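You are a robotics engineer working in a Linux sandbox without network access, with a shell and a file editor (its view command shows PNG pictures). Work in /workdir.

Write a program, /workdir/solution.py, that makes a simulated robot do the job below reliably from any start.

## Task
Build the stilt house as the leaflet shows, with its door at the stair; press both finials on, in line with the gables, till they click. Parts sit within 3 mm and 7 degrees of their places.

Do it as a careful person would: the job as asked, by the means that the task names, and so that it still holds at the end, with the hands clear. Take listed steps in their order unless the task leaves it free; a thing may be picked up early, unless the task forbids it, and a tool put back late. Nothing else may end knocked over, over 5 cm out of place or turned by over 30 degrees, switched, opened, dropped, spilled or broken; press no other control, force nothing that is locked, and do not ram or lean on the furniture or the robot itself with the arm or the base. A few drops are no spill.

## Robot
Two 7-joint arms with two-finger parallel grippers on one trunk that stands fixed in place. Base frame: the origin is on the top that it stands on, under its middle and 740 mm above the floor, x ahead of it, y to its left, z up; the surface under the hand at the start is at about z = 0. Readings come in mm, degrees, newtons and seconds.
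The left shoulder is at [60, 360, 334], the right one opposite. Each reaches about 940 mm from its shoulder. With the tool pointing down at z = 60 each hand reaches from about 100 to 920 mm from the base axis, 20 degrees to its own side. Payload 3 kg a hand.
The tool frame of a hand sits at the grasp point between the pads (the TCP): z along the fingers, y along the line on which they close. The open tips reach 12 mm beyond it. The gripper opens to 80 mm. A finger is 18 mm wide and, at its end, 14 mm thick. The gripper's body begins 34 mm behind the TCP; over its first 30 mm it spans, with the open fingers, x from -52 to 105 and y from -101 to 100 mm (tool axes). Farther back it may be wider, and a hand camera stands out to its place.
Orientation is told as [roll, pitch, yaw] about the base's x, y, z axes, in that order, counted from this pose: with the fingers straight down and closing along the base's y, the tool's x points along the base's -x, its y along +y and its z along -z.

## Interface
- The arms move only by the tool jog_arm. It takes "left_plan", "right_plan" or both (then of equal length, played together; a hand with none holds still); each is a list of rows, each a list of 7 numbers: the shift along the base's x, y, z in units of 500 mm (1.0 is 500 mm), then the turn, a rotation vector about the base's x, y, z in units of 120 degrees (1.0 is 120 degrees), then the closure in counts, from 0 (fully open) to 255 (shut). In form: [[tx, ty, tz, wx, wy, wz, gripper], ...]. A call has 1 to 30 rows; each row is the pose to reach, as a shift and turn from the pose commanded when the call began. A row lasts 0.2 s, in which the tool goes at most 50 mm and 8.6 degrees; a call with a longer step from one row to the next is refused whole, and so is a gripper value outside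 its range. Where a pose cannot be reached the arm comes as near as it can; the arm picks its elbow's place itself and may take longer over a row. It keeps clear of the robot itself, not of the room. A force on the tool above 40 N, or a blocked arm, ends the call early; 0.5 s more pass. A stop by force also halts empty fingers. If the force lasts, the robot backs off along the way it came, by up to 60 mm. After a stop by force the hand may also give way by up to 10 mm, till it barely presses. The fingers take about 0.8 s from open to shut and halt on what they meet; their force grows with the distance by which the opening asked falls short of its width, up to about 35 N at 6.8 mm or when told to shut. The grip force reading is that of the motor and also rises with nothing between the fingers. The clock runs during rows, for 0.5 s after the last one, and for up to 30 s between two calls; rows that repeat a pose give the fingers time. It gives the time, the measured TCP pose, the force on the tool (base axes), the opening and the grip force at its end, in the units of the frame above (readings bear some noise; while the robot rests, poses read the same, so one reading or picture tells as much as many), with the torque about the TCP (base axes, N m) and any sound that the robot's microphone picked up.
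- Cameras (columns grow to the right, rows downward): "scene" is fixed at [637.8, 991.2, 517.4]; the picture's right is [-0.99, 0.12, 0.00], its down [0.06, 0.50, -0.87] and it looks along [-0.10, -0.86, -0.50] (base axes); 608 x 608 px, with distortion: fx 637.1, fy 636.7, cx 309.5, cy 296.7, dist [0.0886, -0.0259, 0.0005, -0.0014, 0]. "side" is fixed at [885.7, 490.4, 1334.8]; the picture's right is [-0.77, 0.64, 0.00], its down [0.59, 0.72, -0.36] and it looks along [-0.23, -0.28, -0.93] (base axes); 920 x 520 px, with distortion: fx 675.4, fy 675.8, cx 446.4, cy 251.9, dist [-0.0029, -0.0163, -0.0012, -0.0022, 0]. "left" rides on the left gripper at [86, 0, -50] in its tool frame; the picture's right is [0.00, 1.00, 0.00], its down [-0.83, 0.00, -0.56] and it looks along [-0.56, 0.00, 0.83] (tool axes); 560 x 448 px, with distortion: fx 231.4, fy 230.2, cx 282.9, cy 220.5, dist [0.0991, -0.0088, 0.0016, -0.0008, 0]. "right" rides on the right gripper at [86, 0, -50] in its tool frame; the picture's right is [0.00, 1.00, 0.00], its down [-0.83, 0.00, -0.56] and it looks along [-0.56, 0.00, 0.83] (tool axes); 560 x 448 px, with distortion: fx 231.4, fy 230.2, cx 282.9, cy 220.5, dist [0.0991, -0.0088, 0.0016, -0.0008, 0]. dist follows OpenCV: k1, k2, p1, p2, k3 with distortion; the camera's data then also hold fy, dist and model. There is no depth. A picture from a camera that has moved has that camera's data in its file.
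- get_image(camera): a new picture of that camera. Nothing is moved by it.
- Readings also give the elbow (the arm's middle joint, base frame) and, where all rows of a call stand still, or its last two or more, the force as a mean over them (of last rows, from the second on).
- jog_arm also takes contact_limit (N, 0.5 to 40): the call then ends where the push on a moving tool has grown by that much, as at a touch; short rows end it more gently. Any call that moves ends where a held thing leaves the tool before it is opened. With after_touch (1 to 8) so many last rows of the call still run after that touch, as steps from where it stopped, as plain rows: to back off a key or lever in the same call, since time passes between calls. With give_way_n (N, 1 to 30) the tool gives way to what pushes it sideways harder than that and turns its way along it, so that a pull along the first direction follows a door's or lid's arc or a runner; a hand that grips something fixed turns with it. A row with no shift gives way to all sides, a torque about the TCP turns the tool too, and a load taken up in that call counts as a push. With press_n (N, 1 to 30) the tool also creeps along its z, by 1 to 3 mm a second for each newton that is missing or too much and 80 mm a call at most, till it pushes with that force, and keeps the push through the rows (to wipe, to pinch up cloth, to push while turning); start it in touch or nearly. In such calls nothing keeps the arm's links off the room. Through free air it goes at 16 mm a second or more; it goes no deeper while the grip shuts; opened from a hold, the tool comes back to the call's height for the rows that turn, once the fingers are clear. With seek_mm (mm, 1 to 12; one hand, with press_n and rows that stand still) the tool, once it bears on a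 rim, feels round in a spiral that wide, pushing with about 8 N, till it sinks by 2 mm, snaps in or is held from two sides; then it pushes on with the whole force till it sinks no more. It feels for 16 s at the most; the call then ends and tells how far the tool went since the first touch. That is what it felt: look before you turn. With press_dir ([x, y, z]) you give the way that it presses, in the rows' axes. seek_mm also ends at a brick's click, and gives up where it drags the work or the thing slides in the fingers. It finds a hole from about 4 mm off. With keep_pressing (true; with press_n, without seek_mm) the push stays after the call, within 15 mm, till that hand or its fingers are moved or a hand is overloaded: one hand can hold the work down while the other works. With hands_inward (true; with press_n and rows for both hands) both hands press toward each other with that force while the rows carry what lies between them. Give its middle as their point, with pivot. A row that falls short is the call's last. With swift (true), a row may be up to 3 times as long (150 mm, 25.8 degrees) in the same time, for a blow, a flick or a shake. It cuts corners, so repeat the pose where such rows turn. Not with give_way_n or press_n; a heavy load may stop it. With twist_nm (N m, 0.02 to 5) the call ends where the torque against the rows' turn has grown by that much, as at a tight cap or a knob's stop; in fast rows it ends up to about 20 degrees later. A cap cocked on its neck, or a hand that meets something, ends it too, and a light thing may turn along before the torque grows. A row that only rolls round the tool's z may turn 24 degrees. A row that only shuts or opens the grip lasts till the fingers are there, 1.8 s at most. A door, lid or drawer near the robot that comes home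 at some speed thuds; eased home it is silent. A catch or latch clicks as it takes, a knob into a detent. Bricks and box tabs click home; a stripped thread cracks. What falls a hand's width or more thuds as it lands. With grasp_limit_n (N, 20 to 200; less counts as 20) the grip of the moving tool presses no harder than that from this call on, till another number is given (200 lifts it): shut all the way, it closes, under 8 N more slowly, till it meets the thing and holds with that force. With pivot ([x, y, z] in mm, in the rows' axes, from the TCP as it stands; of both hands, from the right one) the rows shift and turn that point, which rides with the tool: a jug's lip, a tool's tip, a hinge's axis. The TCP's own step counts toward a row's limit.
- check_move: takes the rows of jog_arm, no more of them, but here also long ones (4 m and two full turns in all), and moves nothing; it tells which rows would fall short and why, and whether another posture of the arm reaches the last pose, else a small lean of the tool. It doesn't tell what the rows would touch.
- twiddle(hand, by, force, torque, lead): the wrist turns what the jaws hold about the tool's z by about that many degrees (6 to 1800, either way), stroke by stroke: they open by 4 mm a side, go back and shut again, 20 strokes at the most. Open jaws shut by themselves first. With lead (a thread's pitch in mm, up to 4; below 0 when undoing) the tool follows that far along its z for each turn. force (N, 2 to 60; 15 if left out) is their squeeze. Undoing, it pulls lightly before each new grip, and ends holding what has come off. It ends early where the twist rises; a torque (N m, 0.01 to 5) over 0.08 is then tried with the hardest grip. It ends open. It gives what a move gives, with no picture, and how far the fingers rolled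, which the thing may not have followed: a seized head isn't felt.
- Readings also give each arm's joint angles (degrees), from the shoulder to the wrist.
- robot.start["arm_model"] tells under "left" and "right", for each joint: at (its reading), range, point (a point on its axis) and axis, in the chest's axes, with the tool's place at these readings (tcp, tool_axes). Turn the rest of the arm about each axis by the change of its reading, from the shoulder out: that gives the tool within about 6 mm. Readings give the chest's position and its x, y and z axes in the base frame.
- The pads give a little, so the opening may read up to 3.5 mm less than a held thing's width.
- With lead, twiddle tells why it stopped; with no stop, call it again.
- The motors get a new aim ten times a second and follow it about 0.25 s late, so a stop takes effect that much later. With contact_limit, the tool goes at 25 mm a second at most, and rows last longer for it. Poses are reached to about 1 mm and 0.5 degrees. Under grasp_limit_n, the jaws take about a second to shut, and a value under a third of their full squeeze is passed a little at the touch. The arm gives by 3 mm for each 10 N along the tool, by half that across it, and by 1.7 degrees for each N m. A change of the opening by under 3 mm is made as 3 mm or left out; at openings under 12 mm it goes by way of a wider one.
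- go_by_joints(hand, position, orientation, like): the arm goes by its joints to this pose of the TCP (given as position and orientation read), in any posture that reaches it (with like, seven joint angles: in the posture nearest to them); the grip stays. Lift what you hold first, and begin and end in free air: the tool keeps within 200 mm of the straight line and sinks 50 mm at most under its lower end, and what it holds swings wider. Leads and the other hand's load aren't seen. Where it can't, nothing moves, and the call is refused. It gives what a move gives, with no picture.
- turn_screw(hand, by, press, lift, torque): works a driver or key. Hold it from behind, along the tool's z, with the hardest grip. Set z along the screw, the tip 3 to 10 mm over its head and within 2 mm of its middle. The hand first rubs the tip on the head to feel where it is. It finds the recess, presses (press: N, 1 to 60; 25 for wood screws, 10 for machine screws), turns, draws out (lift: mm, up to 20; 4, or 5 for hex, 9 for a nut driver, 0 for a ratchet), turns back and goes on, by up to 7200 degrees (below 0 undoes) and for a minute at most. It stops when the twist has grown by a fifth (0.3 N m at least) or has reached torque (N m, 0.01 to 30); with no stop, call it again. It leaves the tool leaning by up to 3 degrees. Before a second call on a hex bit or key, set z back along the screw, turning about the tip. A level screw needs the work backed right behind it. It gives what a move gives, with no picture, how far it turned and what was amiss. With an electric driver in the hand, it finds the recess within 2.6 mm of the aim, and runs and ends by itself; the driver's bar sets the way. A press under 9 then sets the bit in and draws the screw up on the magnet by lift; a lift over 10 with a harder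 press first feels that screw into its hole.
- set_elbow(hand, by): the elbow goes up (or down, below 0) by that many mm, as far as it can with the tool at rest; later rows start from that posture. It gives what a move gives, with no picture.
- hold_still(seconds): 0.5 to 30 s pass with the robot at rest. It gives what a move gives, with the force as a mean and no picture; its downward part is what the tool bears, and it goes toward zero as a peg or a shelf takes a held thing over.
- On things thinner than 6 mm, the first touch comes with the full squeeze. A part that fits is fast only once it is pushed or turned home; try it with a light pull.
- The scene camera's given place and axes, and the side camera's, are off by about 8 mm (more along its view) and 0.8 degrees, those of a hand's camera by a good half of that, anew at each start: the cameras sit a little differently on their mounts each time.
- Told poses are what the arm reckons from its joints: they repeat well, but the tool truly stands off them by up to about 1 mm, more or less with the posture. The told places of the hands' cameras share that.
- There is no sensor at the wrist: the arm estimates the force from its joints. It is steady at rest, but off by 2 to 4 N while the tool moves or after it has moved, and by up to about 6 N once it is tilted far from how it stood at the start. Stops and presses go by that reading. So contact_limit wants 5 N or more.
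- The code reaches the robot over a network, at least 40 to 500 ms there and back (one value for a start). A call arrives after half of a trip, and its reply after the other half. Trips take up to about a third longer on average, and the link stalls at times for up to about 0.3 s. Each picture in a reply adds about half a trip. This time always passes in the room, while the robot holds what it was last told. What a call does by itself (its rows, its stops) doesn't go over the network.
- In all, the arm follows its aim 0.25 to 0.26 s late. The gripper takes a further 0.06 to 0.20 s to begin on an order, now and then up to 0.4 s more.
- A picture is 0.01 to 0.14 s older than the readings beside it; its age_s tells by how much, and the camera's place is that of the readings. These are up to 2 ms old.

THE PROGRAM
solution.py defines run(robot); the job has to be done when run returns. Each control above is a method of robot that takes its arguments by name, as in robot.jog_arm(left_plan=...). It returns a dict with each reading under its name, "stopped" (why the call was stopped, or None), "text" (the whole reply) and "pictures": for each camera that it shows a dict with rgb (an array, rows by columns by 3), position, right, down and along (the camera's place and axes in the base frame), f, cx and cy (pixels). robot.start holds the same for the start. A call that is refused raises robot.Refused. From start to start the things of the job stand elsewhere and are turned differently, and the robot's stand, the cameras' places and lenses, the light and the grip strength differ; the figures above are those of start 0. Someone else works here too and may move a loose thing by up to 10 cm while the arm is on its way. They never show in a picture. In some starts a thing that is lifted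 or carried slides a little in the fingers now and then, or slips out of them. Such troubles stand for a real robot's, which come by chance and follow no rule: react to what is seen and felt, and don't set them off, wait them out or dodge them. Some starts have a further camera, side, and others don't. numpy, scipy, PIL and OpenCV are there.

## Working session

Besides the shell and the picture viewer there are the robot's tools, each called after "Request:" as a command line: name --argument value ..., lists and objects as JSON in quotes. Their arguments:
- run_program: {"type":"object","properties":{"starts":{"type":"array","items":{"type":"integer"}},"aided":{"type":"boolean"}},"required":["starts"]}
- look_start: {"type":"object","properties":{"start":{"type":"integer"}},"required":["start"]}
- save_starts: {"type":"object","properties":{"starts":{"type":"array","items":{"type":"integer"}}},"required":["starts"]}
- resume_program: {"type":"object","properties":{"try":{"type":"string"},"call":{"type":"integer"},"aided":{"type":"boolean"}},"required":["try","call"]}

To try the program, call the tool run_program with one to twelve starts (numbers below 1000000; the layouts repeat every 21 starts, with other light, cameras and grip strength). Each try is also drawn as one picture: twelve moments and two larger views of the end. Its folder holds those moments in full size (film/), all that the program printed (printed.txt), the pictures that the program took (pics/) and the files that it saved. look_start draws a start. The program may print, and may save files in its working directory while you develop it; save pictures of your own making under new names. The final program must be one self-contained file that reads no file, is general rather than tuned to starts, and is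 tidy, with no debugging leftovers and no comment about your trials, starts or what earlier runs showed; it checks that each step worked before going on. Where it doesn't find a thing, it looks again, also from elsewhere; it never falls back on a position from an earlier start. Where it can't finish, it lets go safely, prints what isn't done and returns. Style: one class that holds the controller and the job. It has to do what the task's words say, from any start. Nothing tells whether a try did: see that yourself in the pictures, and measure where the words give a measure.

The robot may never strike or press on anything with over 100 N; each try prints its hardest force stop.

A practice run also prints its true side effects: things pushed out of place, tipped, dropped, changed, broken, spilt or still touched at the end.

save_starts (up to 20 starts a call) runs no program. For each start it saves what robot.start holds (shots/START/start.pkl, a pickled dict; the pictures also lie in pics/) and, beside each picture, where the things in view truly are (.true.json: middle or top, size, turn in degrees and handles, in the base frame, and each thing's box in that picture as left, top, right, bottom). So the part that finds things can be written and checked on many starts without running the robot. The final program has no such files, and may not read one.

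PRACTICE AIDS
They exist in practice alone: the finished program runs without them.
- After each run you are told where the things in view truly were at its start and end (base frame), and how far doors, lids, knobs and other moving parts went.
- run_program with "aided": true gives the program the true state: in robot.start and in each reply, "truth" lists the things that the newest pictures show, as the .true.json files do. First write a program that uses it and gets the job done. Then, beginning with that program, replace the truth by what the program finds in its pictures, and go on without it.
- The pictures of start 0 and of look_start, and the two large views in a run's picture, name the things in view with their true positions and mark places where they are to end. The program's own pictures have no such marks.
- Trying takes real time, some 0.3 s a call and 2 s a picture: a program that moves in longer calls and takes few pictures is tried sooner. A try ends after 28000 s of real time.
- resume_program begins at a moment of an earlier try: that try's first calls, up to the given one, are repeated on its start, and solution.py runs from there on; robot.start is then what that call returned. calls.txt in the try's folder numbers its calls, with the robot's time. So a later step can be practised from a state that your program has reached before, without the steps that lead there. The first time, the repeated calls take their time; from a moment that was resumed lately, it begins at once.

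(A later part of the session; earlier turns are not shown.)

```bash
cd /workdir; grep -n "" runs/027_start105/log.txt | sed -n '40,200p' | cut -c1-170; grep -n -B8 -A8 "slid too" runs/027_start106/log.txt | cut -c1-170
```

```text
40:== window wall 5 @call 145 t=233
41: plan right c28 w5 lean 10/10 open 25/21
42: [152] confirm m0.60 [-0.2 -0.4  0.2] [ 0.   0.  -0.1]
43:   [156] jog_arm stopped=stopped in row 6 (right hand): the held thing left the tool; the commanded pose is now the measured one
44: [156] MISS window wall by lose m0.60 at [ 557.3 -110.8   86.8] held
45:Trying again: the window wall has left the fingers.
46:   find level=True 0.30 (array([ 574., -117.,   37.]), [-0.0, 0.0, 1.0])
47:   find level=False 0.90 (array([ 580., -116.,   19.]), [1.0, -0.01, -0.01])
48:  [164] best place window wall m0.90 views 3 [ 579.6 -116.4   19.5] [1.0, -0.01, -0.01]
49:  [170] best place window wall m0.91 views 5 [ 579.6 -116.4   19.1] [1.0, -0.01, 0.0]
50:  check boar 0.48/1219 door 0.63/1865 gabl 0.69/1284 gabl 0.62/974 floo 0.37/1413
51:== window wall 5 @call 170 t=277
52: plan left c27 w5 lean 0/0 open 25/21
53: [174] MISS door wall by lose m0.32 at [ 612.9 -109.9   37.5] 
54:Trying again: the door wall is not where it was.
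55:  [184] best place door wall m0.69 views 3 [ 612.5 -111.    38.1] [0.01, -0.0, 1.0]
56:  [189] best place door wall m0.71 views 5 [ 612.4 -110.7   37.9] [0.01, -0.0, 1.0]
57:  check wind 0.86/2125 boar 0.51/974 gabl 0.64/867 gabl 0.57/914 floo 0.42/1648
58:== window wall 5 @call 189 t=313
59: plan left c25 w5 lean 1/1 open 25/21
60: [195] MISS door wall by lose m0.32 at [ 613.  -109.4   37.9] 
61:Trying again: the door wall is not where it was.
62:  [206] best place door wall m0.70 views 3 [ 612.5 -111.    38.3] [0.01, -0.0, 1.0]
63:  [212] best place door wall m0.74 views 5 [ 612.3 -110.9   37.8] [0.01, 0.0, 1.0]
64:  check wind 0.88/2129 boar 0.48/973 gabl 0.64/859 gabl 0.59/911 floo 0.41/1653
65:== window wall 5 @call 212 t=358
66: plan left c26 w5 lean 1/1 open 25/21
67: [217] confirm m0.43 [0.9 0.7 0. ] [ 0. -0.  0.]
68: [226] load m0.61/0.61 s2 [ 0.3 -0.4  0.8] [0.2 0.7 0.1] base None vis [105]
69: lower 2.2 F [-0.9  0.7  6.6] off [0.3 0.5 2.3]
70: put down [540.  479.7   8.1]
71: plan right c133 w50 lean 20/20 open 66/66
72: [233] confirm m0.87 [-0.4 -0.2  0.2] [0.1 0.  0.3]
73:   [237] jog_arm stopped=stopped in row 2 (right hand): the held thing left the tool; the commanded pose is now the measured one
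74: [237] MISS window wall by lose m0.87 at [ 579.  -116.    27.9] held
75:Trying again: the window wall has left the fingers.
76:  [246] best place window wall m0.88 views 3 [ 579.8 -120.6   19.2] [1.0, 0.0, 0.0]
77:  [252] best place window wall m0.89 views 5 [ 579.9 -120.4   19.3] [1.0, 0.0, -0.0]
78:  check boar 0.47/1089 gabl 0.67/1240 gabl 0.64/973 floo 0.34/1415
79:== window wall 5 @call 252 t=430
80: plan right c126 w50 lean 10/10 open 66/66
81: [256] confirm m0.91 [ 0.3 -0.1 -0.2] [ 0. -0. -0.]
82:   [260] jog_arm stopped=stopped in row 2 (right hand): the held thing left the tool; the commanded pose is now the measured one
83: [260] MISS window wall by lose m0.91 at [ 580.3 -120.6   25.9] held
84:Trying again: the window wall has left the fingers.
85:   find level=True 0.88 (array([ 558., -140.,   19.]), [0.87, 0.5, -0.0])
86:  [268] best place window wall m0.88 views 3 [ 558.2 -139.6   19.2] [0.87, 0.5, -0.0]
87:  [274] best place window wall m0.88 views 5 [ 558.3 -139.5   18.9] [0.87, 0.5, -0.0]
88:  check boar 0.44/1022 gabl 0.73/1225 gabl 0.68/844
89:== window wall 5 @call 274 t=472
90: plan right c141 w50 lean 10/10 open 66/66
91: [277] confirm m0.91 [0.2 0.  0. ] [0. 0. 0.]
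92: [282] load m0.88/0.76 s1 [ 0.2  0.2 -0.3] [-0.1  0.1  0.3] base None vis [398]
93: [282] hand over right w50 > w5
94: [288] load m0.74/0.75 s1 [-0.7  0.   1.5] [-0.2 -0.  -0.1] base None vis [128, 399]
95: [295] load m0.76/0.85 s1 [ 0.3  0.2 -0.9] [ 0.5  0.  -0. ] base None vis [123, 442]
96: [299] load m0.77/0.85 s1 [-0.3  0.2 -0.4] [-0.2  0.  -0.1] base [ 0.  0. -0.] [-0. -0.  0.] vis [151, 357]
97: [302] load m0.81/0.84 s0 [ 0.   0.2 -0. ] [-0.2  0.  -0. ] base [0. 0. 0.] [-0. -0.  0.] vis [151, 366]
98: lower 0.1 F [0.9 1.7 1. ] off [ 0.2 -0.1  0.1]
99: [308] seat m0.83 [-0.1 -0.1  0.2] [ 0.   0.1 -0.1]
100:== door wall 6 @call 308 t=529
101: plan left c1 w5 lean 1/0 open 25/21
102: [311] MISS door wall by lose m0.16 at [539.8 480.1  29.1] 
103:Trying again: the door wall is not where it was.
104:   find level=True 0.22 (array([539., 529.,  29.]), [-0.0, 0.01, 1.0])
105:   find level=False 0.89 (array([539., 508.,   3.]), [-0.01, 1.0, 0.02])
106:  [318] best place door wall m0.89 views 3 [539.3 508.4   3.4] [-0.01, 1.0, 0.02]
107:  [324] best place door wall m0.91 views 5 [539.3 508.5   3.3] [-0.01, 1.0, 0.0]
108:  check roof 0.79/1378 jar 0.70/594 fini 0.72/519
109:== door wall 6 @call 324 t=557
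110: plan left c27 w11 lean 10/10 open 27/27
111: [327] confirm m0.92 [-0.1  0.2  0.1] [ 0. -0. -0.]
112: [332] load m0.83/0.80 s1 [ 0.1  0.8 -0.2] [-0.  -0.1  0. ] base None vis [391]
113: [332] hand over left w11 > w5
114: [340] load m0.68/0.83 s2 [ 0.  -0.2  1.5] [ 0. -0.  0.] base None vis [116, 396]
115: [347] load m0.86/0.89 s1 [ 0.7  0.1 -0.9] [-0.   0.3  0.2] base None vis [78, 475]
116: [351] load m0.81/0.86 s0 [ 0.   0.2 -0.4] [-0.1  0.   0. ] base [-0.1 -0.1  0. ] [-0.1 -0.1 -0.1] vis [77, 446]
117: [354] load m0.74/0.83 s0 [-0.1 -0.1 -0.1] [ 0.  -0.1 -0. ] base [-0. -0.  0.] [-0.1 -0.  -0.1] vis [77, 420]
118: lower 0.3 F [-0.8  0.9  2.1] off [0.5 0.5 0.3]
119: [360] seat m0.81 [0.3 0.1 0.2] [ 0.2 -0.1 -0. ]
120:== gable 7 @call 360 t=614
121: plan right c18 w5 lean 0/0 open 25/21
122: [365] confirm m0.55 [-0.1 -0.9  0.2] [-0.  -0.  -0.2]
123:   [370] jog_arm stopped=stopped in row 4 (right hand): the held thing left the tool; the commanded pose is now the measured one
124: [370] MISS gable by lose m0.55 at [ 501.6 -111.4  210.9] held
125:Trying again: the gable has left the fingers.
126:   find level=True 0.27 (array([492., -25.,  58.]), [-0.0, -0.0, 1.0])
127:   find level=False 0.80 (array([490.,  -6.,  21.]), [-0.94, 0.34, 0.0])
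128:  [376] best place gable m0.80 views 3 [490.2  -6.1  20.8] [-0.94, 0.34, 0.0]
129:  [381] best place gable m0.81 views 5 [490.   -6.5  21.2] [-0.94, 0.34, -0.0]
130:  check stil 0.39/85 stil 0.35/82 stil 0.41/57 floo 0.79/1191 wind 0.82/1386 boar 0.75/1221 gabl 0.66/1246 door 0.70/1418
131:== gable 7 @call 381 t=651
132: [381] MISS gable by lose m0.80 at [490.   -6.5  21.2] 
133:Trying again: the gable cannot be gripped.
134:  [389] best place gable m0.80 views 3 [489.9  -6.5  21.1] [-0.94, 0.34, -0.0]
135:  [394] best place gable m0.81 views 5 [489.9  -6.4  21.2] [-0.94, 0.34, -0.0]
136:  check stil 0.46/74 stil 0.36/83 stil 0.35/30 floo 0.76/1500 wind 0.81/1414 boar 0.74/1320 gabl 0.62/1202 door 0.65/1536
137:== gable 7 @call 394 t=674
138: [394] MISS gable by lose m0.75 at [489.9  -6.4  21.2] 
139:Not done, since the gable cannot be gripped. Not in place: gable, gable, jar, stair, roof, finial, finial.
140:END clock 689 cpu 110 real 902 calls 398
141:MISHAPS [('window wall', 5), ('door wall', 1), ('gable', 9)] OPEN ['gable', 'gable', 'jar', 'stair', 'roof', 'finial', 'finial']
78- [248] confirm m0.61 [ 0.7 -0.9 -0.1] [ 0. -0. -0.]
79- [257] load m0.45/0.43 s1 [ 0.5 -0.2 -0.1] [-0.   1.3  0. ] base [-0.   0.2  0.3] [0.1 0.1 0.2] vis [136, 67]
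80- [260] load m0.44/0.38 s1 [ 0.5  0.  -0.3] [0.1 0.5 0.3] base [ 0.1  0.1 -0.1] [0.  0.  0.1] vis [136, 88]
81- lower 0.1 F [1.1 1.4 2.2] off [-0.   0.1  0.1]
82- [266] seat m0.58 [-0.2  0.1  0.3] [-0.4  0.2 -0. ]
83-== stair 10 @call 266 t=448
84- plan left c138 w32 lean 40/40 open 52/48
85- [272] confirm m0.87 [-0.   0.   0.1] [-0.  -0.   0.1]
86:Trying again: the stair has slid too far in the fingers.
87-== stair 10 @call 276 t=468
88- [278] load m0.81/0.77 s1 [ 0.2 -0.9  0.1] [ 0.2  0.  -0.4] base None vis [215]
89-   [280] jog_arm stopped=stopped in row 9 (left hand): the force on the tool changed by as much as was asked; the commanded pose now lies on the row's line, as far alo
90- lower 2.5 F [0.8 0.8 0. ] off [0.1 0.2 2.5]
91- put down [510. 540.   0.]
92- plan left c137 w32 lean 40/40 open 52/48
93- [286] confirm m0.75 [0.2 0.  0.2] [ 0.  -0.  -0.3]
94- [295] load m0.80/0.78 s1 [ 0.5 -0.4 -0.5] [0.2 0.2 0.1] base [ 0.   0.3 -0.3] [-0.  -0.  -0.1] vis [217, 84]
```

View /workdir/runs/027_start105/film.png

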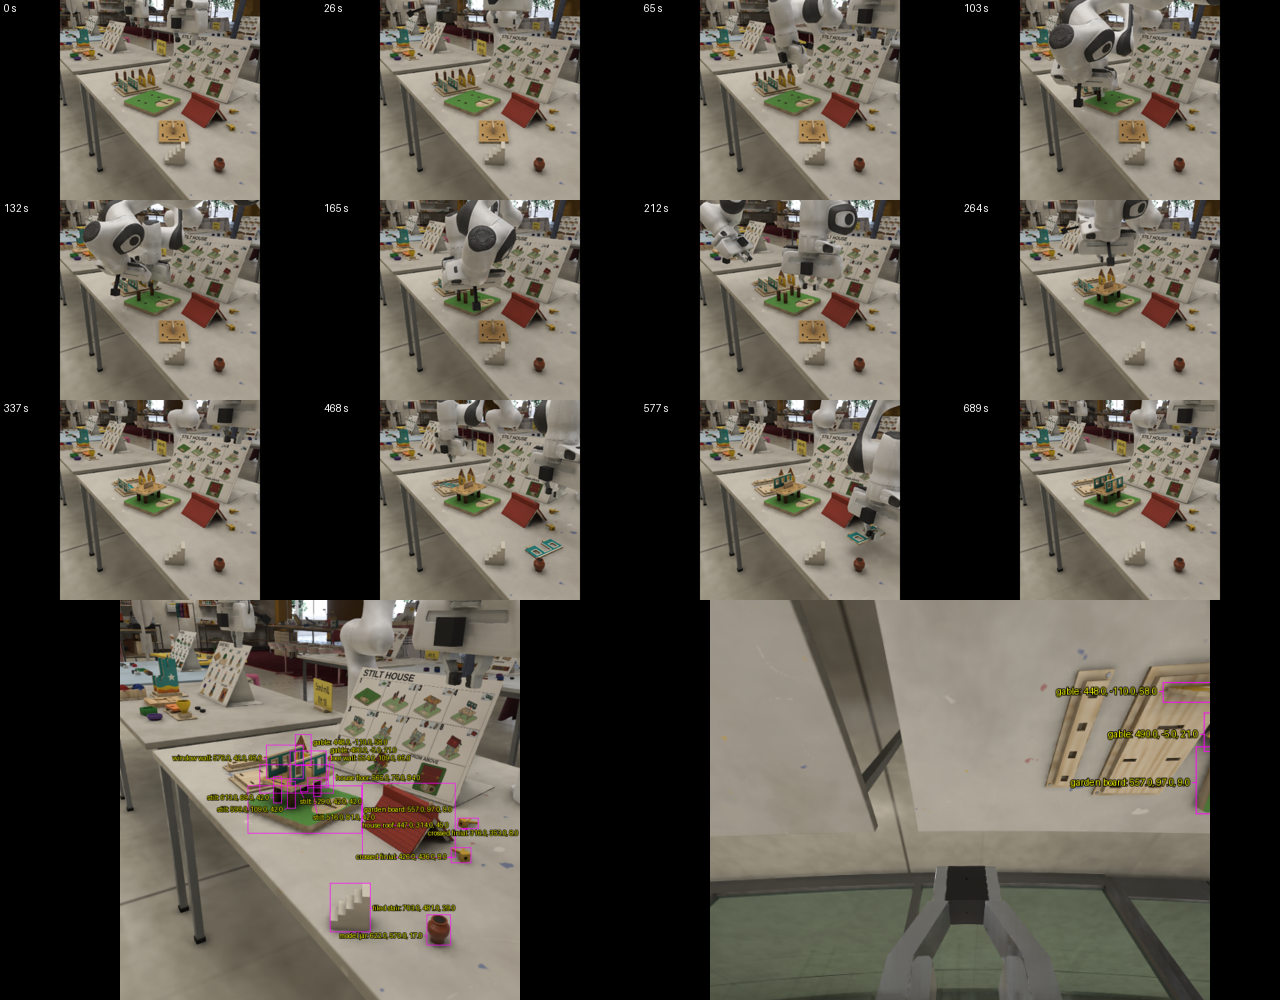

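```bash
cd /workdir; cat src/p90_stock.py; cat dev/sn.py; python dev/sn.py 027_start105:394
```

```text
    # ------------------------------------------------------------------ taking stock

    def look_from(self, arm, target, distance, heading, dip):
        """A view of a point from there, or None if the hand does not get there."""
        stance = self.stance(arm, self.view_pose(target, distance, heading, dip))
        roomy = stance and self.gap_to_things(stance, self.standing()) > 24
        return self.look(arm) if roomy and self.try_travel(arm, stance) else None

    def look_over(self, hand):
        """Views from high up of a hand's side of the table."""
        views = [self.look_from(self.arms[hand], *outlook) for outlook in self.OUTLOOKS[hand]]
        return [view for view in views if view]

    def look_about(self, place, distance, dip, count):
        """Views of a place from some sides, by the nearer hand as far as it gets there."""
        views, taken = [], []
        for arm in sorted(self.arms.values(), key=lambda each: norm(each.points[0] - place)):
            if len(views) < count and not arm.load:
                self.keep_away(self.other(arm), place)
                side = np.sign(arm.points[0, 1])
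                for heading in -side * np.array([0, 80, 160, -70, 120, 40, -35, 200]):
                    if len(views) < count and all(abs((heading - each + 180) % 360 - 180) > 35 for each in taken):
                        if view := self.look_from(arm, place, distance, heading, dip):
                            views.append(view)
                            taken.append(heading)
        return views

    def keep_away(self, arm, place):
        """Parks an arm that stands near a place."""
        balls = self.arm_balls(arm)
        if (norm(balls[:, :2] - place[:2], axis=1) - balls[:, 3]).min() < 170:
            self.park(arm)

    def first_rests(self, kind):
        """How a part is laid out for the job."""
        heights = {"stilt": 6, "gable": 16, "window wall": 16, "door wall": 16, "finial": 8}
        return self.pose([(0, 0, heights.get(kind, 0))], (0, 90 * (kind == "finial"), 0))

    def fallen_rests(self, shape, count=2000):
        """Many ways in which a part may lie: on any side or aslant, on the table or on things."""
        hull = ConvexHull(shape.corners)
        slants = self.random.normal(size=(count, 3)) * self.random.choice((1e-3, 0.15, 0.6), (count, 1))
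        downs = self.unit(hull.equations[self.some_faces(hull, count), :3] + slants)
        poses = self.pose(turn=self.unit(np.cross(downs, (0, 0, -1))) * np.degrees(np.arccos(-downs[:, 2:])))
        poses[:, 2, 3] = (self.random.choice((0, 0, 0, 0, 8, 17, 17, 17, 45, 74), count)
                          - (poses[:, 2, :3] @ shape.corners.T).min(axis=1))
        return poses

    def discover(self, kind, views):
        """Finds a thing as it is laid out; if the views do not show it, it is sought in more."""
        for more in (None, "left", "right"):
            views = views + (self.look_over(more) if more else [])
            thing, merit = self.find(kind, views, self.first_rests(kind))
            if merit > (0.1 if kind == "board" else 0.25):
                self.things.append(thing)
                return thing
        raise RuntimeError(f"no {kind} is seen")

    def add_rack(self, kind):
        """Puts a rack under the row of parts that stand in it."""
        places = np.array([thing.pose[:2, 3] for thing in self.things if thing.kind in self.RACKS[kind]])
        x, y = np.linalg.svd(places - places.mean(axis=0))[2][0]
        pose = self.pose((*places.mean(axis=0), 0), (0, 0, np.degrees(np.arctan2(y, x))))
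        self.things.append(self.make_thing(kind, pose))

    def calibrate(self, views, things, reaches):
        """Finds how both cameras sit on their mounts from things that many views share."""
        for view in views:
            view.play = 0.3
        groups = [([thing], self.on_level(4, 4)) for thing in things]
        self.fit(views, groups, reaches, eyes=list(self.arms.values()))

    def calibrate_roughly(self, views):
        """Turns each view so that it shows the board in its place, and calibrates from that."""
        pose, aligned = self.board.pose, []
        for view in views:
            merit = self.search_about(self.board, [view], pose, self.spread(10, (0, 0, 2)),
                                      self.spread(5, 1))
            if merit > 0.45:
                camera = self.camera(view)
                view.offset = inv(camera) @ pose @ inv(self.board.pose) @ camera
                aligned.append(view)
            self.board.pose = pose
        self.calibrate(aligned, [self.board], (2, 3, 2, 2))

    def tell_walls_apart(self, views):
        """Swaps the two walls if the views suit that better."""
        walls = [thing for thing in self.things if thing.kind in ("window wall", "door wall")]
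        merits = []
        for _ in range(2):
            walls[0].pose, walls[1].pose = walls[1].pose, walls[0].pose
            merits.append(sum(self.merit(wall, views) for wall in walls))
        if merits[0] > merits[1]:
            walls[0].pose, walls[1].pose = walls[1].pose, walls[0].pose

    def take_stock(self):
        """Finds the board, the leaflet and all parts, and calibrates both cameras on them."""
        sides = {hand: self.look_over(hand) for hand in ("right", "left")}
        views = sides["right"] + sides["left"]
        self.board = self.discover("board", views)
        self.calibrate_roughly(views)
        self.discover("leaflet", views)
        for rack, kinds in self.RACKS.items():
            for kind in kinds:
                self.discover(kind, sides["right"])
            self.add_rack(rack)
        self.tell_walls_apart(sides["right"])
        for kind in ("roof", "floor", "jar", "finial", "finial", "stair"):
            self.discover(kind, sides["left"])
        for arm in self.arms.values():
            side = np.sign(arm.points[0, 1])
            near = (self.look_from(arm, self.middle(self.board), 240, -side * heading, dip)
                    for heading, dip in ((160, 75), (80, 55), (0, 70)))
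            views += [view for view in near if view]
            self.park(arm)
        parts = [thing for thing in self.things if thing.kind != "leaflet"]
        self.calibrate(views, parts, (4, 3, 2, 1.5, 1.5))
        self.table = ConvexHull([self.middle(thing)[:2] for thing in parts]).equations

    # ------------------------------------------------------------------ finding a part again

    def best_place(self, thing, views, distance):
        """Where the views best show a missing part, with the merit.

        It may be where it was, in a seat close by, shifted on the table, or fallen over.
        """
        near, found = (self.middle(thing), distance), []
        seats = [seat for seat in self.seats if seat.kind == thing.kind and not self.occupant(seat)
                 and norm((self.home(seat) - thing.pose)[:2, 3]) < 12]
        seated = [min(self.goals(seat), key=lambda goal: abs(self.twist(goal, thing.pose))) for seat in seats]
        for pose in [thing.pose] + seated:
            same = self.changed(thing, pose=pose)
            found.append((same, self.search_about(same, views, pose, self.spread(2, 4), self.spread(1.5, 2))))
        rests = np.array([self.first_rests(thing.kind)[0], thing.pose])
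        for level in (True, False):
            if max(merit for _, merit in found) < 0.6:
                found.append(self.find(thing.kind, views, rests, near, level))
            rests = self.fallen_rests(thing.shape)
        return max(found, key=lambda each: each[1])

    def seek(self, thing):
        """Looks for a missing part about its last place, in ever wider rings. Returns the close views."""
        place, views = np.append(self.middle(thing)[:2], max(40, 0.6 * self.middle(thing)[2])), []
        for distance, dip, ring in ((270, 65, 200), (330, 48, 300), (420, 75, 900)):
            views += self.look_about(place, distance, dip, 3)
            found, merit = self.best_place(thing, views, ring) if views else (None, 0)
            if merit > 0.25:
                self.things.append(found)
                close = self.look_about(self.middle(found), 150 + thing.shape.radius, 60, 2)
                self.things.pop()
                found, merit = self.best_place(found, close + views[-3:], 40)
                if merit > 0.4:
                    thing.pose = self.raised(found.pose, max(0, -self.lowest(found)))
                    return close + views
        raise RuntimeError(f"the {thing.kind} is not found again")

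    def check_things(self, things, views):
        """Measures things anew in views that show them; those that are not there go missing.

        Parts that others have been built upon cannot have left their seats.
        """
        for thing in things:
            if thing.seat and not self.has_headroom(thing, thing.pose):
                continue
            if sum(self.visible_edges(view, thing, self.things)[3].sum() for view in views) > 60:
                seen = self.changed(thing)
                self.things = self.without(self.things, [thing])
                merit = self.search_about(seen, views, seen.pose, self.spread(1.5, 2), self.spread(1.5, 2))
                self.things.append(thing)
                shift, turn = self.difference(thing.pose, seen.pose)
                if merit < 0.2 or (merit > 0.4 and (norm(shift) > 2.5 or norm(turn) > 6)):
                    self.miss(thing)

    def landed(self, thing):
        """The pose of a part that has sunk straight down onto what is below it."""
        points = self.carry(thing.pose, thing.shape.cloud.T[::4])
        shares = self.free_share(self.middle(thing) + (0, 0, 1e4), points * (1, 1, 0), self.standing(thing))
        return self.raised(thing.pose, -max(0, (points[:, 2] - np.maximum(0, 1e4 * (1 - shares))).min()))

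    def miss(self, thing):
        if self.holder(thing):
            self.holder(thing).load = None
            thing.pose = self.landed(thing)
        self.things = self.without(self.things, [thing])
        self.missing.append(thing)
        thing.seat, thing.astray = None, True

    def find_missing(self):
        """Finds all missing parts again, and checks what lies round about them."""
        for arm in self.arms.values():
            if self.missing and not arm.load:
                self.back_off(arm)
        checked = []
        while self.missing:
            thing, start = self.missing[0], self.missing[0].pose
            views = self.seek(thing)
            if thing is self.board:
                for part in self.house()[1:]:
                    part.pose = thing.pose @ inv(start) @ part.pose
            self.things.append(self.missing.pop(0))
            self.settle(thing)
            checked.append(thing)
            near = [each for each in self.without(self.standing(), checked + self.missing) if each.kind not in self.FIXTURES
                    and norm(self.middle(each) - self.middle(thing)) < 120 + each.shape.radius]
            self.check_things(near, views)
            checked += near

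    def back_off(self, arm):
        """Takes a low hand straight up, if it is free to go."""
        way = self.leg(arm, [self.raised(arm.tool, max(0, 170 - arm.tool[2, 3]))], self.gap)
        if way:
            self.jog(arm, [stance.tool for stance in way[1:]])
"""sn.py run:call[:tag] ..: draws the last snapshot at these calls"""
from rp import *
def show(specs,out='/workdir/v/a.png',size=300,pad=20,cols=4):
    ims=[]; L=[]; cache={}
    for spec in specs:
        name,call,*tag=spec.split(':')
        if name not in cache: cache[name]=records(name)
        run,R,SN=cache[name]
        c=[s for s in SN if s[2]['call']==int(call) and not s[1].startswith('pre') and (not tag or s[1]==tag[0])]
        b,V,T=snap(R,c[-1]); b.things=b.without(b.things,T)+T
        for v in V[:3]:
            for d in (0,1): ims.append(draw(b,v,T,crop=T,size=size,pad=pad,dots=d)); L.append(f'{spec[-10:]} {b.merit(T[0],[v]):.2f}' if d else '')
    mosaic(ims,out,cols=cols,labels=L)
if __name__=='__main__': show(sys.argv[1:])
```

```bash
cd /workdir/dev; cat > t2.py <<'E'
from rp import *
run,R,SN=records('027_start105')
ims=[];L=[]
for n in range(371,395):
    name,kw,rep=R[n]
    if name=='get_image':
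        ims.append(decode(rep)['pictures'][kw['camera']]['rgb']); L.append(str(n))
mosaic(ims[:6],'/workdir/v/a.png',cols=3,labels=L[:6])
E
python t2.py; cat /workdir/src/p4_motion.py
```

```text
    # ------------------------------------------------------------------ moving

    def rows(self, arm, poses):
        """The rows that lead a tool from where it stands through these poses."""
        return [[*(shift / 500).tolist(), *(turn / 120).tolist(), arm.closure]
                for shift, turn in (self.difference(arm.tool, pose) for pose in poses)]

    def line(self, start, end, step=ROW_SHIFT):
        """Poses a row apart on the straight way between two poses."""
        shift, turn = self.difference(start, end)
        count = int(max(norm(shift) / step, norm(turn) / self.ROW_TURN)) + 1
        return [self.moved(start, shift * k / count, turn * k / count) for k in range(1, count + 1)]

    def note_move(self, reply):
        """Takes in the reply to a move. Tells whether the move went to its end."""
        self.note_readings(reply)
        self.clicked |= any(sound in str(reply.get("heard")) for sound in ("snap", "click"))
        for arm in self.arms.values():
            if arm.load and arm.opening < arm.width - 3.5:
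                self.lose(arm.load, "has left the fingers")
        return not reply["stopped"] and "out of reach" not in reply["text"]

    def jog(self, arm, poses, **options):
        """Leads a tool through poses. Tells whether it went to their end without a stop."""
        for first in range(0, len(poses), 20):
            plan = {f"{arm.name}_plan": self.rows(arm, poses[first:first + 20])}
            if not self.note_move(self.robot.jog_arm(**plan, **options)):
                return False
        return True

    def change_posture(self, arm, joints):
        """Brings an arm into another posture, with its tool where it is."""
        turn = Rotation.from_matrix((arm.told @ self.TOOL_DOWN)[:3, :3])
        try:
            return self.note_move(self.robot.go_by_joints(
                hand=arm.name, position=arm.told[:3, 3].tolist(),
                orientation=turn.as_euler("xyz", degrees=True).tolist(), like=joints.tolist()))
        except self.robot.Refused:
            arm.vain.append(arm.tool)
            return False

    def glide(self, arm, goal, step=ROW_SHIFT, **options):
        return self.jog(arm, self.line(arm.tool, goal, step), **options)

    def set_opening(self, arm, opening):
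        arm.closure = int(round(255 * (1 - min(opening, self.FULL_OPENING) / self.FULL_OPENING)))
        self.jog(arm, [arm.tool])

    def arc(self, arm, start, end, twist):
        """Poses a row apart on a way round the shoulder, turning about the vertical by twist."""
        centre = arm.points[0, :2]
        near, far = (complex(*(pose[:2, 3] - centre)) for pose in (start, end))
        sweep = np.angle(far / near)
        _, swing = self.difference(start, self.moved(end, turn=(0, 0, -twist)))
        rise = end[2, 3] - start[2, 3]
        length = norm([abs(far) - abs(near), sweep * max(abs(near), abs(far)), rise])
        count = int(max(length / self.ROW_SHIFT, norm([twist, norm(swing)]) / self.ROW_TURN)) + 1
        poses = []
        for share in np.arange(1, count + 1) / count:
            place = near * np.exp(1j * sweep * share) * (1 + (abs(far / near) - 1) * share) - near
            poses.append(self.moved(self.moved(start, turn=swing * share),
                                    (place.real, place.imag, rise * share), (0, 0, twist * share)))
        return poses

    def view_pose(self, target, distance, heading, dip):
        """The tool pose from which the camera looks at a point along a heading, dipping by dip."""
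        tool = self.spun(heading) @ self.pose(turn=(0, dip - 56, 0)) @ self.TOOL_DOWN
        camera = np.array([86, 0, -50]) + distance * np.array([-0.56, 0, 0.83])
        return self.moved(tool, np.asarray(target) - tool[:3, :3] @ camera)
```

View /workdir/v/a.png

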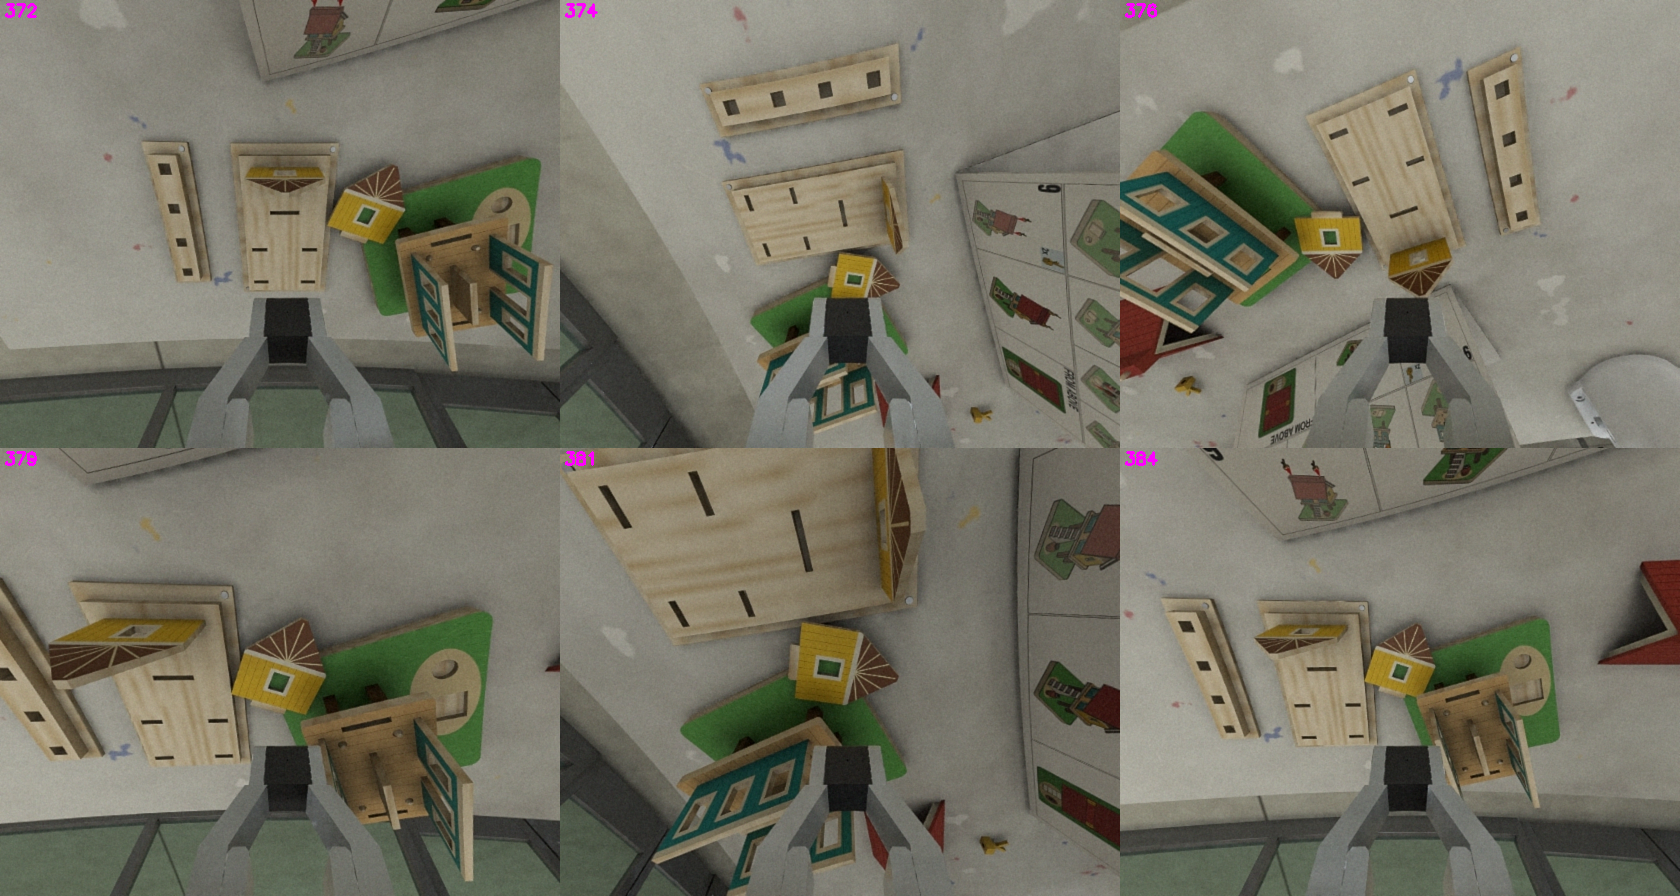

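```bash
cd /workdir; pip list 2>/dev/null | head -30; cat dev/logs.py | head -150
```

```text
def _fill(s, seat, *a, **k): checkpoint(s, f'{s.robot.n}'); print(f'== {seat.kind} {seat.number} @call {s.robot.n} t={s.robot.clock:.0f}')
wrap('work_on', before=_fill)
def _find(s, r, c, kind, views, rests, near=None, level=True):
    print(f'{kind[:6]} {r[1]:.2f}', r[0] and s.middle(r[0]).round().astype(int), end='; ') if not near else print(f'   find level={level} {r[1]:.2f}', r[0] and (s.middle(r[0]).round(), r[0].pose[:3, 2].round(2).tolist()))
wrap('find', _find)
wrap('take_stock', lambda s, r, c: print('\neyes', *[dd(s, np.eye(4), a.eye) for a in s.arms.values()]))
wrap('search_about', lambda s, r, *a, **k: setattr(s, 'm', r))
wrap('approach', before=lambda s, r: print(' plan', f'{r.arm.name} c{r.cost:.0f} w{r.grasp.width} lean {s.lean(r.pick.low.tool,(0,0,-1)):.0f}/{s.lean(r.place.low.tool,(0,0,-1)):.0f} open {r.pick.low.opening:.0f}/{r.place.low.opening:.0f}'))
wrap('confirm', lambda s, r, c, t, *a: print(f' [{s.robot.n}] confirm m{s.m:.2f}', dd(s, c, t.pose)), lambda s, t, *a: t.pose)
def _load(s, r, c, arm, views, base=None):
    m = s.m; s.merit(arm.load, views); print(f' [{s.robot.n}] load m{m:.2f}/{s.m:.2f} s{r[1]:.0f}', dd(s, c[0], arm.grasp), 'base', base and dd(s, c[1], base.pose), 'vis', [int(s.visible_edges(v, arm.load, s.things)[3].sum()) for v in views])
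wrap('measure_load', _load, lambda s, arm, views, base=None: (arm.grasp, base and base.pose))
wrap('lower', lambda s, r, c, arm, goal, *a: print(f' lower {r:.1f} F', arm.force, 'off', s.difference(goal, arm.tool @ arm.grasp)[0]))
wrap('rub_in', lambda s, r, c, arm, h, radius: print(f'  rub {radius} {h:.1f} -> {r:.1f}'))
wrap('put_down', lambda s, r, c, plan: print(' put down', plan.pose[:3, 3]))
wrap('check_seat', lambda s, r, c, arm, t: print(f' [{s.robot.n}] seat m{s.m:.2f}', dd(s, t.seat.base.pose @ t.seat.pose @ min(t.shape.twins, key=lambda w: abs(s.twist(t.seat.base.pose @ t.seat.pose @ w, t.pose))), t.pose)))
wrap('jog', lambda s, r, c, arm, poses, **k: k.get('press_n', 0) > 3 and print(f' press {k["press_n"]} F', arm.force, (arm.tool - c)[:3, 3], arm.opening, s.clicked), lambda s, arm, *a, **k: arm.tool)
def _miss(s, t): print(f' [{s.robot.n}] MISS {t.kind} by {sys._getframe(2).f_code.co_name} m{getattr(s, "m", 0):.2f} at', s.middle(t), 'held' if s.holder(t) else '')
wrap('miss', before=_miss)
wrap('find_missing', before=lambda s: s.missing and checkpoint(s, f'{s.robot.n}'))
wrap('best_place', lambda s, r, c, t, views, d: print(f'  [{s.robot.n}] best place {t.kind} m{r[1]:.2f} views {len(views)}', s.middle(r[0]), r[0].pose[:3, 2].round(2).tolist()))
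wrap('inspect', before=lambda s: print(f'== inspect @call {s.robot.n} t={s.robot.clock:.0f}'))
wrap('check_things', before=lambda s, things, views: print('  check', *[f'{t.kind[:4]} {s.merit(t, views):.2f}/{sum(s.visible_edges(v, t, s.things)[3].sum() for v in views):.0f}' for t in things]))

def _arm_drop(s, r, c, t, plan):
    if not isinstance(s.robot, Rec): return
    if not hasattr(s, 'dice'): s.dice = np.random.default_rng(int(abs(s.start0['left_position'][0]) * 10) + globals().get('SEED', 0)); s.dropped = []
    s.robot.fuse = None
    if plan.grasp.width != 4 and s.dice.random() < globals().get('DROPS', {}).get(t.kind, 0) and len(s.dropped) < globals().get('MOST', 99) and (t.kind not in s.dropped or globals().get('AGAIN')):
        s.dropped.append(t.kind); s.robot.fuse = [plan.arm.name, s.dice.uniform(30, 300), plan.grasp.width]
wrap('grip', _arm_drop)
wrap('measure_roof', lambda s, r, c, *a: print('  roof slip', s.of_kind('roof')[0].seat and s.roof_slip()))

wrap('hand_over', before=lambda s, p: print(f' [{s.robot.n}] hand over {p.first.arm.name} w{p.first.grasp.width:.0f} > w{p.second.grasp.width:.0f}'))
```

```bash
cd /workdir; for d in runs/0[12]*; do if [ -f $d/log.txt ] && ! grep -q "^DROPS" $d/solution.py; then grep -H -A1 "held thing left" $d/log.txt | sed 's/runs\///; s/log.txt.//; s/jog_arm stopped=stopped in//; s/: the held thing.*//' | paste - - 2>/dev/null | cut -c1-200; fi; done | grep -v "^--" | head -50; echo; for d in runs/02[47]*; do echo -n "$d: "; grep -E "load m" $d/log.txt | awk '{print $4}' | tr -d s | awk '$1>=4{printf "%s ",$1}'; echo; done
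```

```text
020_start14/   [239]  row 7 (left hand)	020_start14/ [239] MISS gable by lose m0.52 at [ 447.8 -108.3  109. ] held
020_start20/   [253] go_by_joints stopped=stopped (left hand)	020_start20/ [253] MISS jar by lose m0.61 at [384.1 471.4 162.7] held
021_start66/   [181]  row 1 (left hand)	021_start66/   find level=True 0.34 (array([559., -42.,  37.]), [0.0, -0.0, 1.0])
024_start100/   [144]  row 11 (right hand)	024_start100/ [144] MISS stilt by lose m0.79 at [ 491.4 -119.1  226.7] held
024_start100/  [290] best place gable m0.83 views 3 [ 449.2 -110.1   58.6] [0.01, -0.0, 1.0]	
024_start66/   [165]  row 5 (left hand)	024_start66/ [165] MISS floor by lose m0.92 at [534.9 294.8 163.4] held
024_start93/   [147]  row 7 (left hand)	024_start93/ [147] MISS floor by lose m0.89 at [603.9 204.2 164. ] held
027_start105/   [156]  row 6 (right hand)	027_start105/ [156] MISS window wall by lose m0.60 at [ 557.3 -110.8   86.8] held
027_start105/ [237] MISS window wall by lose m0.87 at [ 579.  -116.    27.9] held	--
027_start105/   [260]  row 2 (right hand)	027_start105/ [260] MISS window wall by lose m0.91 at [ 580.3 -120.6   25.9] held
027_start105/ [370] MISS gable by lose m0.55 at [ 501.6 -111.4  210.9] held	
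027_start115/   [297]  row 5 (left hand)	027_start115/ [297] MISS stair by lose m0.86 at [540.6 510.8  68.9] held

runs/024_start100: 
runs/024_start66: 
runs/024_start73: 
runs/024_start81: 
runs/024_start84: 6 
runs/024_start86: 
runs/024_start88: 15 
runs/024_start89: 
runs/024_start91: 
runs/024_start92: 
runs/024_start93: 5 
runs/024_start99: 9 
runs/027_start101: 
runs/027_start104: 
runs/027_start105: 
runs/027_start106: 17 12 
runs/027_start109: 
runs/027_start110: 
runs/027_start114: 
runs/027_start115: 38 5 
runs/027_start117: 6 4 
runs/027_start118: 12 
runs/027_start119: 4 
runs/027_start91: 
```

```bash
cd /workdir/dev; cat > t3.py <<'E'
from rp import *
run,R,SN=records('027_start105')
b=B(NS(start=START(R)))
for lo,hi in((234,237),(257,260),(278,281),(328,331)):
  for n in range(lo,hi+1):
    name,kw,rep=R[n]
    if name!='jog_arm': continue
    h='left' if 'left_plan' in kw else 'right'
    print(n,h,len(kw[h+'_plan']),rep[h+'_position'],rep[h+'_orientation'],rep[h+'_wrist_force'],rep[h+'_gripper_width'],rep[h+'_grip_force'],str(rep['stopped'])[:50])
  print()
for s in SN:
    if s[2]['call'] in (233,256,277,327) and not s[1].startswith('pre'):
        bb,V,T=snap(R,s); t=T[0]
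        n=s[2]['call']+2
        rep=R[n][2]; h='left' if 'left_plan' in R[n][1] else 'right'
        bb.note_readings(rep); print(s[1],n,(inv(t.pose)@bb.arms[h].tool)[:3].round(2).tolist(), t.pose[2,3])
E
python t3.py; cat harness.py
```

```text
234 right 1 [582.2, -175.6, 70.9] [-0.4, -19.7, 89.8] [-0.2, 1.2, 1.4] 66.2 0.1 None
235 right 5 [582.9, -175.9, 30.9] [0.2, -20.0, 89.5] [-0.3, 1.7, 1.8] 66.2 0.0 None
236 right 1 [582.9, -176.0, 30.8] [0.2, -20.0, 89.5] [-0.5, 1.6, 1.8] 48.5 41.7 None
237 right 5 [582.6, -175.5, 39.3] [0.1, -20.1, 89.5] [-0.8, 2.2, 0.8] 13.0 0.1 stopped in row 2 (right hand): the held thing left

257 right 1 [583.4, -177.5, 71.2] [-0.2, 9.6, -90.2] [-1.1, 0.7, 0.1] 66.2 0.0 None
258 right 5 [583.8, -177.6, 31.5] [-0.3, 9.7, -90.2] [0.5, 0.7, 2.2] 66.2 0.0 None
259 right 1 [583.7, -177.6, 31.5] [-0.2, 9.7, -89.7] [0.5, 0.6, 2.1] 48.5 41.9 None
260 right 6 [583.9, -177.6, 38.3] [-0.1, 9.7, -89.6] [0.8, 0.5, 1.8] 27.5 0.0 stopped in row 2 (right hand): the held thing left

278 right 1 [590.5, -186.7, 161.6] [-0.1, 9.7, -60.2] [-0.9, 1.5, 1.4] 66.2 0.0 None
279 right 14 [589.8, -187.2, 31.1] [0.1, 10.1, -60.1] [-0.6, 0.6, 0.9] 66.2 0.0 None
280 right 1 [589.8, -187.2, 31.1] [0.1, 10.1, -60.1] [-0.6, 0.5, 1.0] 48.8 42.3 None
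281 right 11 [589.2, -187.1, 161.1] [0.0, 10.1, -60.1] [0.4, 0.2, 0.4] 48.8 42.3 None

328 left 1 [537.0, 531.9, 63.8] [0.1, -10.1, 0.4] [1.9, 0.4, 1.3] 28.0 0.1 None
329 left 6 [537.2, 532.7, 14.5] [-0.1, -9.4, 0.5] [1.4, 2.1, 1.8] 28.0 0.0 None
330 left 1 [537.1, 532.7, 14.5] [-0.1, -9.4, 0.4] [1.3, 2.1, 1.9] 9.8 42.3 None
331 left 7 [536.7, 533.1, 63.8] [-0.1, -9.3, 0.4] [1.0, 0.5, -0.7] 9.8 42.2 None

search_about 235 [[0.94, -0.0, -0.34, 60.65], [0.34, -0.0, 0.94, -11.13], [-0.0, -1.0, -0.0, 25.47]] 19.318095196248148
search_about 235 [[0.94, -0.0, -0.34, 60.61], [0.34, -0.0, 0.94, -11.11], [-0.0, -1.0, -0.0, 25.47]] 19.331855655690152
search_about 235 [[0.94, -0.03, -0.35, 69.14], [0.35, -0.0, 0.94, -11.74], [-0.03, -1.0, 0.01, 19.85]] 18.459379253587542
search_about 235 [[0.94, 0.02, -0.34, 60.13], [0.34, -0.0, 0.94, -10.88], [0.01, -1.0, -0.01, 35.5]] 19.51263819437251
search_about 258 [[-0.99, 0.0, -0.17, 58.13], [-0.17, 0.0, 0.99, -12.07], [0.0, 1.0, -0.0, 25.25]] 19.179914029108048
search_about 258 [[-0.99, 0.0, -0.17, 58.13], [-0.17, 0.0, 0.99, -12.07], [0.0, 1.0, -0.0, 25.25]] 19.18030999639146
search_about 279 [[-0.98, -0.0, -0.18, 58.2], [-0.18, -0.0, 0.98, -11.86], [-0.0, 1.0, 0.0, 24.68]] 18.96517149960273
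search_about 279 [[-0.98, -0.0, -0.18, 58.2], [-0.18, -0.0, 0.98, -11.86], [-0.0, 1.0, 0.0, 24.68]] 18.963947267499385
search_about 329 [[-0.99, -0.0, 0.17, -1.53], [0.17, 0.0, 0.99, -10.83], [-0.0, 1.0, -0.0, 45.04]] 3.304989858949328
search_about 329 [[-0.99, -0.0, 0.17, -1.52], [0.17, 0.0, 0.99, -10.82], [-0.0, 1.0, -0.0, 45.04]] 3.3075524459038714


# ================= dev harness =================
import pickle, time, os, sys, traceback
np.set_printoptions(precision=1, suppress=True, linewidth=200)
_print = print; _log = []
def print(*a, loud=False, **k):
    if not _log: _log.append(open('log.txt', 'w'))
    _print(*a, file=_log[0], flush=True, **k)
    if loud or str(a[0]).startswith(('Trying', 'Not done', 'FAIL', 'END', 'MISHAPS')): _print(*a, **k)
class Rec:
    fuse = None
    def jog_arm(s, **kw):
        """test only: lets a load go after it has been carried some way"""
        key = s.fuse and s.fuse[0] + '_plan'
        if key in kw and kw[key][0][6] == 255 and len(kw) == 1:
            rows = np.array(kw[key]); way = np.cumsum(norm(np.diff(rows[:, :3] * 500, axis=0, prepend=np.zeros((1, 3))), axis=1))
            if way[-1] < s.fuse[1]: s.fuse[1] -= way[-1]
            else:
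                k = int(np.argmax(way >= s.fuse[1])); rows = kw[key][:k + 2]; c = max(0, int(255 * (1 - (s.fuse[2] + 14) / 80))); s.fuse = None
                rows = [r[:6] + [c if i >= k else 255] for i, r in enumerate(rows)]; jog = s.__getattr__('jog_arm')
                jog(**{key: rows + rows[-1:] * 3}); rep = jog(**{key: [[0] * 6 + [255]]})
                print('DROP injected at call', s.n, np.round(rep[key[:-4] + 'position']))
                return dict(rep, stopped='the held thing left the tool')
        return s.__getattr__('jog_arm')(**kw)
    def __init__(s, robot): s.r = robot; s.start = robot.start; s.n = 0; s.f = open('replay.pkl', 'wb'); s.last = None; s.dump('start', {}, robot.start); s.Refused = robot.Refused; s.clock = 0
    def dump(s, name, kw, rep):
        rep = dict(rep); rep['pictures'] = {k: dict(p, rgb=cv2.imencode('.png', p['rgb'])[1]) for k, p in (rep.get('pictures') or {}).items()}
        pickle.dump((name, kw, rep), s.f); s.f.flush()
    def __getattr__(s, name):
        def call(**kw):
            try: rep = getattr(s.r, name)(**kw)
            except s.Refused as e: print(f'   [{s.n}] REFUSED {name} {str(e)[:100]}'); raise
            s.n += 1; s.dump(name, kw, rep); s.last = rep; s.clock = rep.get('clock', s.clock)
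            if name != 'get_image':
                extra = [l for l in rep['text'].split('\n') if 'sound' in l or 'heard' in l or 'out of reach' in l]
                if rep.get('stopped') or extra: print(f'   [{s.n}] {name} stopped={str(rep.get("stopped"))[:150]}', *[e[:150] for e in extra])
            return rep
        return call
B = StiltHouseBuilder
def wrap(name, after=None, before=None):
    if not hasattr(B, name): return
    f = getattr(B, name)
    def g(s, *a, **k):
        c = before(s, *a, **k) if before else None
        r = f(s, *a, **k)
        if after: after(s, r, c, *a, **k)
        return r
    setattr(B, name, g)
def dd(s, a, b): return '%s %s' % s.difference(a, b)
def _merit(s, r, c, *a, **k): s.m = r
wrap('merit', _merit)
exec(open('/workdir/dev/logs.py').read())
def plain(t): return dict(vars(t), shape=None, seat=getattr(t.seat, 'number', t.seat))
def index(s, t): return ([i for i, x in enumerate(s.things) if x is t] + [t and plain(t)])[0]
def state(s, full=False):
    arms = {h: dict(vars(a), view=None, load=index(s, a.load), sightings=a.sightings[:10] if full else []) for h, a in s.arms.items()}
    return dict(things=[plain(t) for t in s.things], missing=[plain(t) for t in s.missing], table=s.table, arms=arms, start={k: v for k, v in s.start0.items() if k != 'pictures'} if full else None)
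def checkpoint(s, tag): pickle.dump(state(s, True), open(f'cp_{tag}.pkl', 'wb'))
def snapshot(s, tag, views, subjects):
    if not isinstance(s.robot, Rec): return
    st = state(s); st['views'] = [dict(vars(v), arm=v.arm.name, image=None, maps=None, tints=None, relief=None) for v in views]; st['subjects'] = [index(s, t) for t in subjects]; st['call'] = s.robot.n
    pickle.dump(('snap', tag, st), s.robot.f)
def _look(s, r, c, *a): r.call = s.robot.n
wrap('look', _look)
def caller():
    f = sys._getframe()
    while f.f_code.co_name in ('caller', '<lambda>', 'g', '<genexpr>', '<listcomp>'): f = f.f_back
    return f.f_code.co_name
wrap('merit', lambda s, r, c, t, views: caller() != 'find' and snapshot(s, caller(), views, [t]))
wrap('fit', before=lambda s, views, groups, *a, **k: caller() != 'find' and snapshot(s, 'pre ' + caller(), views, groups[0][0] if groups else []))
def restore(robot, path):
    st = pickle.load(open(path, 'rb')); live = robot.start; robot.start = st['start']; s = B(robot); s.start0 = st['start']
    for h, a in s.arms.items(): vars(a).update(st['arms'][h])
    s.things = [Record(**dict({'astray': False, **t}, shape=s.shapes[t['kind']])) for t in st['things']]; s.board = s.of_kind('board')[0]; s.table = st.get('table'); s.missing = [Record(**dict(t, shape=s.shapes[t['kind']])) for t in st.get('missing', [])]
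    for a in s.arms.values(): a.load = s.things[a.load] if isinstance(a.load, int) else None
    s.note_readings(robot.hold_still(seconds=0.5))
    for a in s.arms.values(): s.look(a)
    return s
_seats = B.make_seats
def seats(s):
    L = _seats(s)
    for k, x in enumerate(L): x.number = k
    for t in s.things:
        if isinstance(t.seat, int): t.seat = L[t.seat]
    return L[:globals().get('LIMIT', 99)]
B.make_seats = seats
def run(robot):
    robot = Rec(robot) if 'replaying' not in vars(type(robot)) else robot; t0 = time.time()
    if globals().get('RESUME'):
        s = restore(robot, RESUME); s.take_stock = lambda: None
    else:
        s = B(robot); s.start0 = robot.start
    globals()['S'] = s
    try: (globals().get('MAIN') or B.run)(s)
    except Exception as e: print('FAIL', e if type(e) is RuntimeError else traceback.format_exc()[-900:])
    checkpoint(s, robot.n)
    print(f'END clock {robot.clock:.0f} cpu {time.process_time():.0f} real {time.time() - t0:.0f} calls {robot.n}')
    print('MISHAPS', [(x.kind, x.mishaps) for x in s.seats if x.mishaps], 'OPEN', [x.kind for x in s.open_seats()])
```

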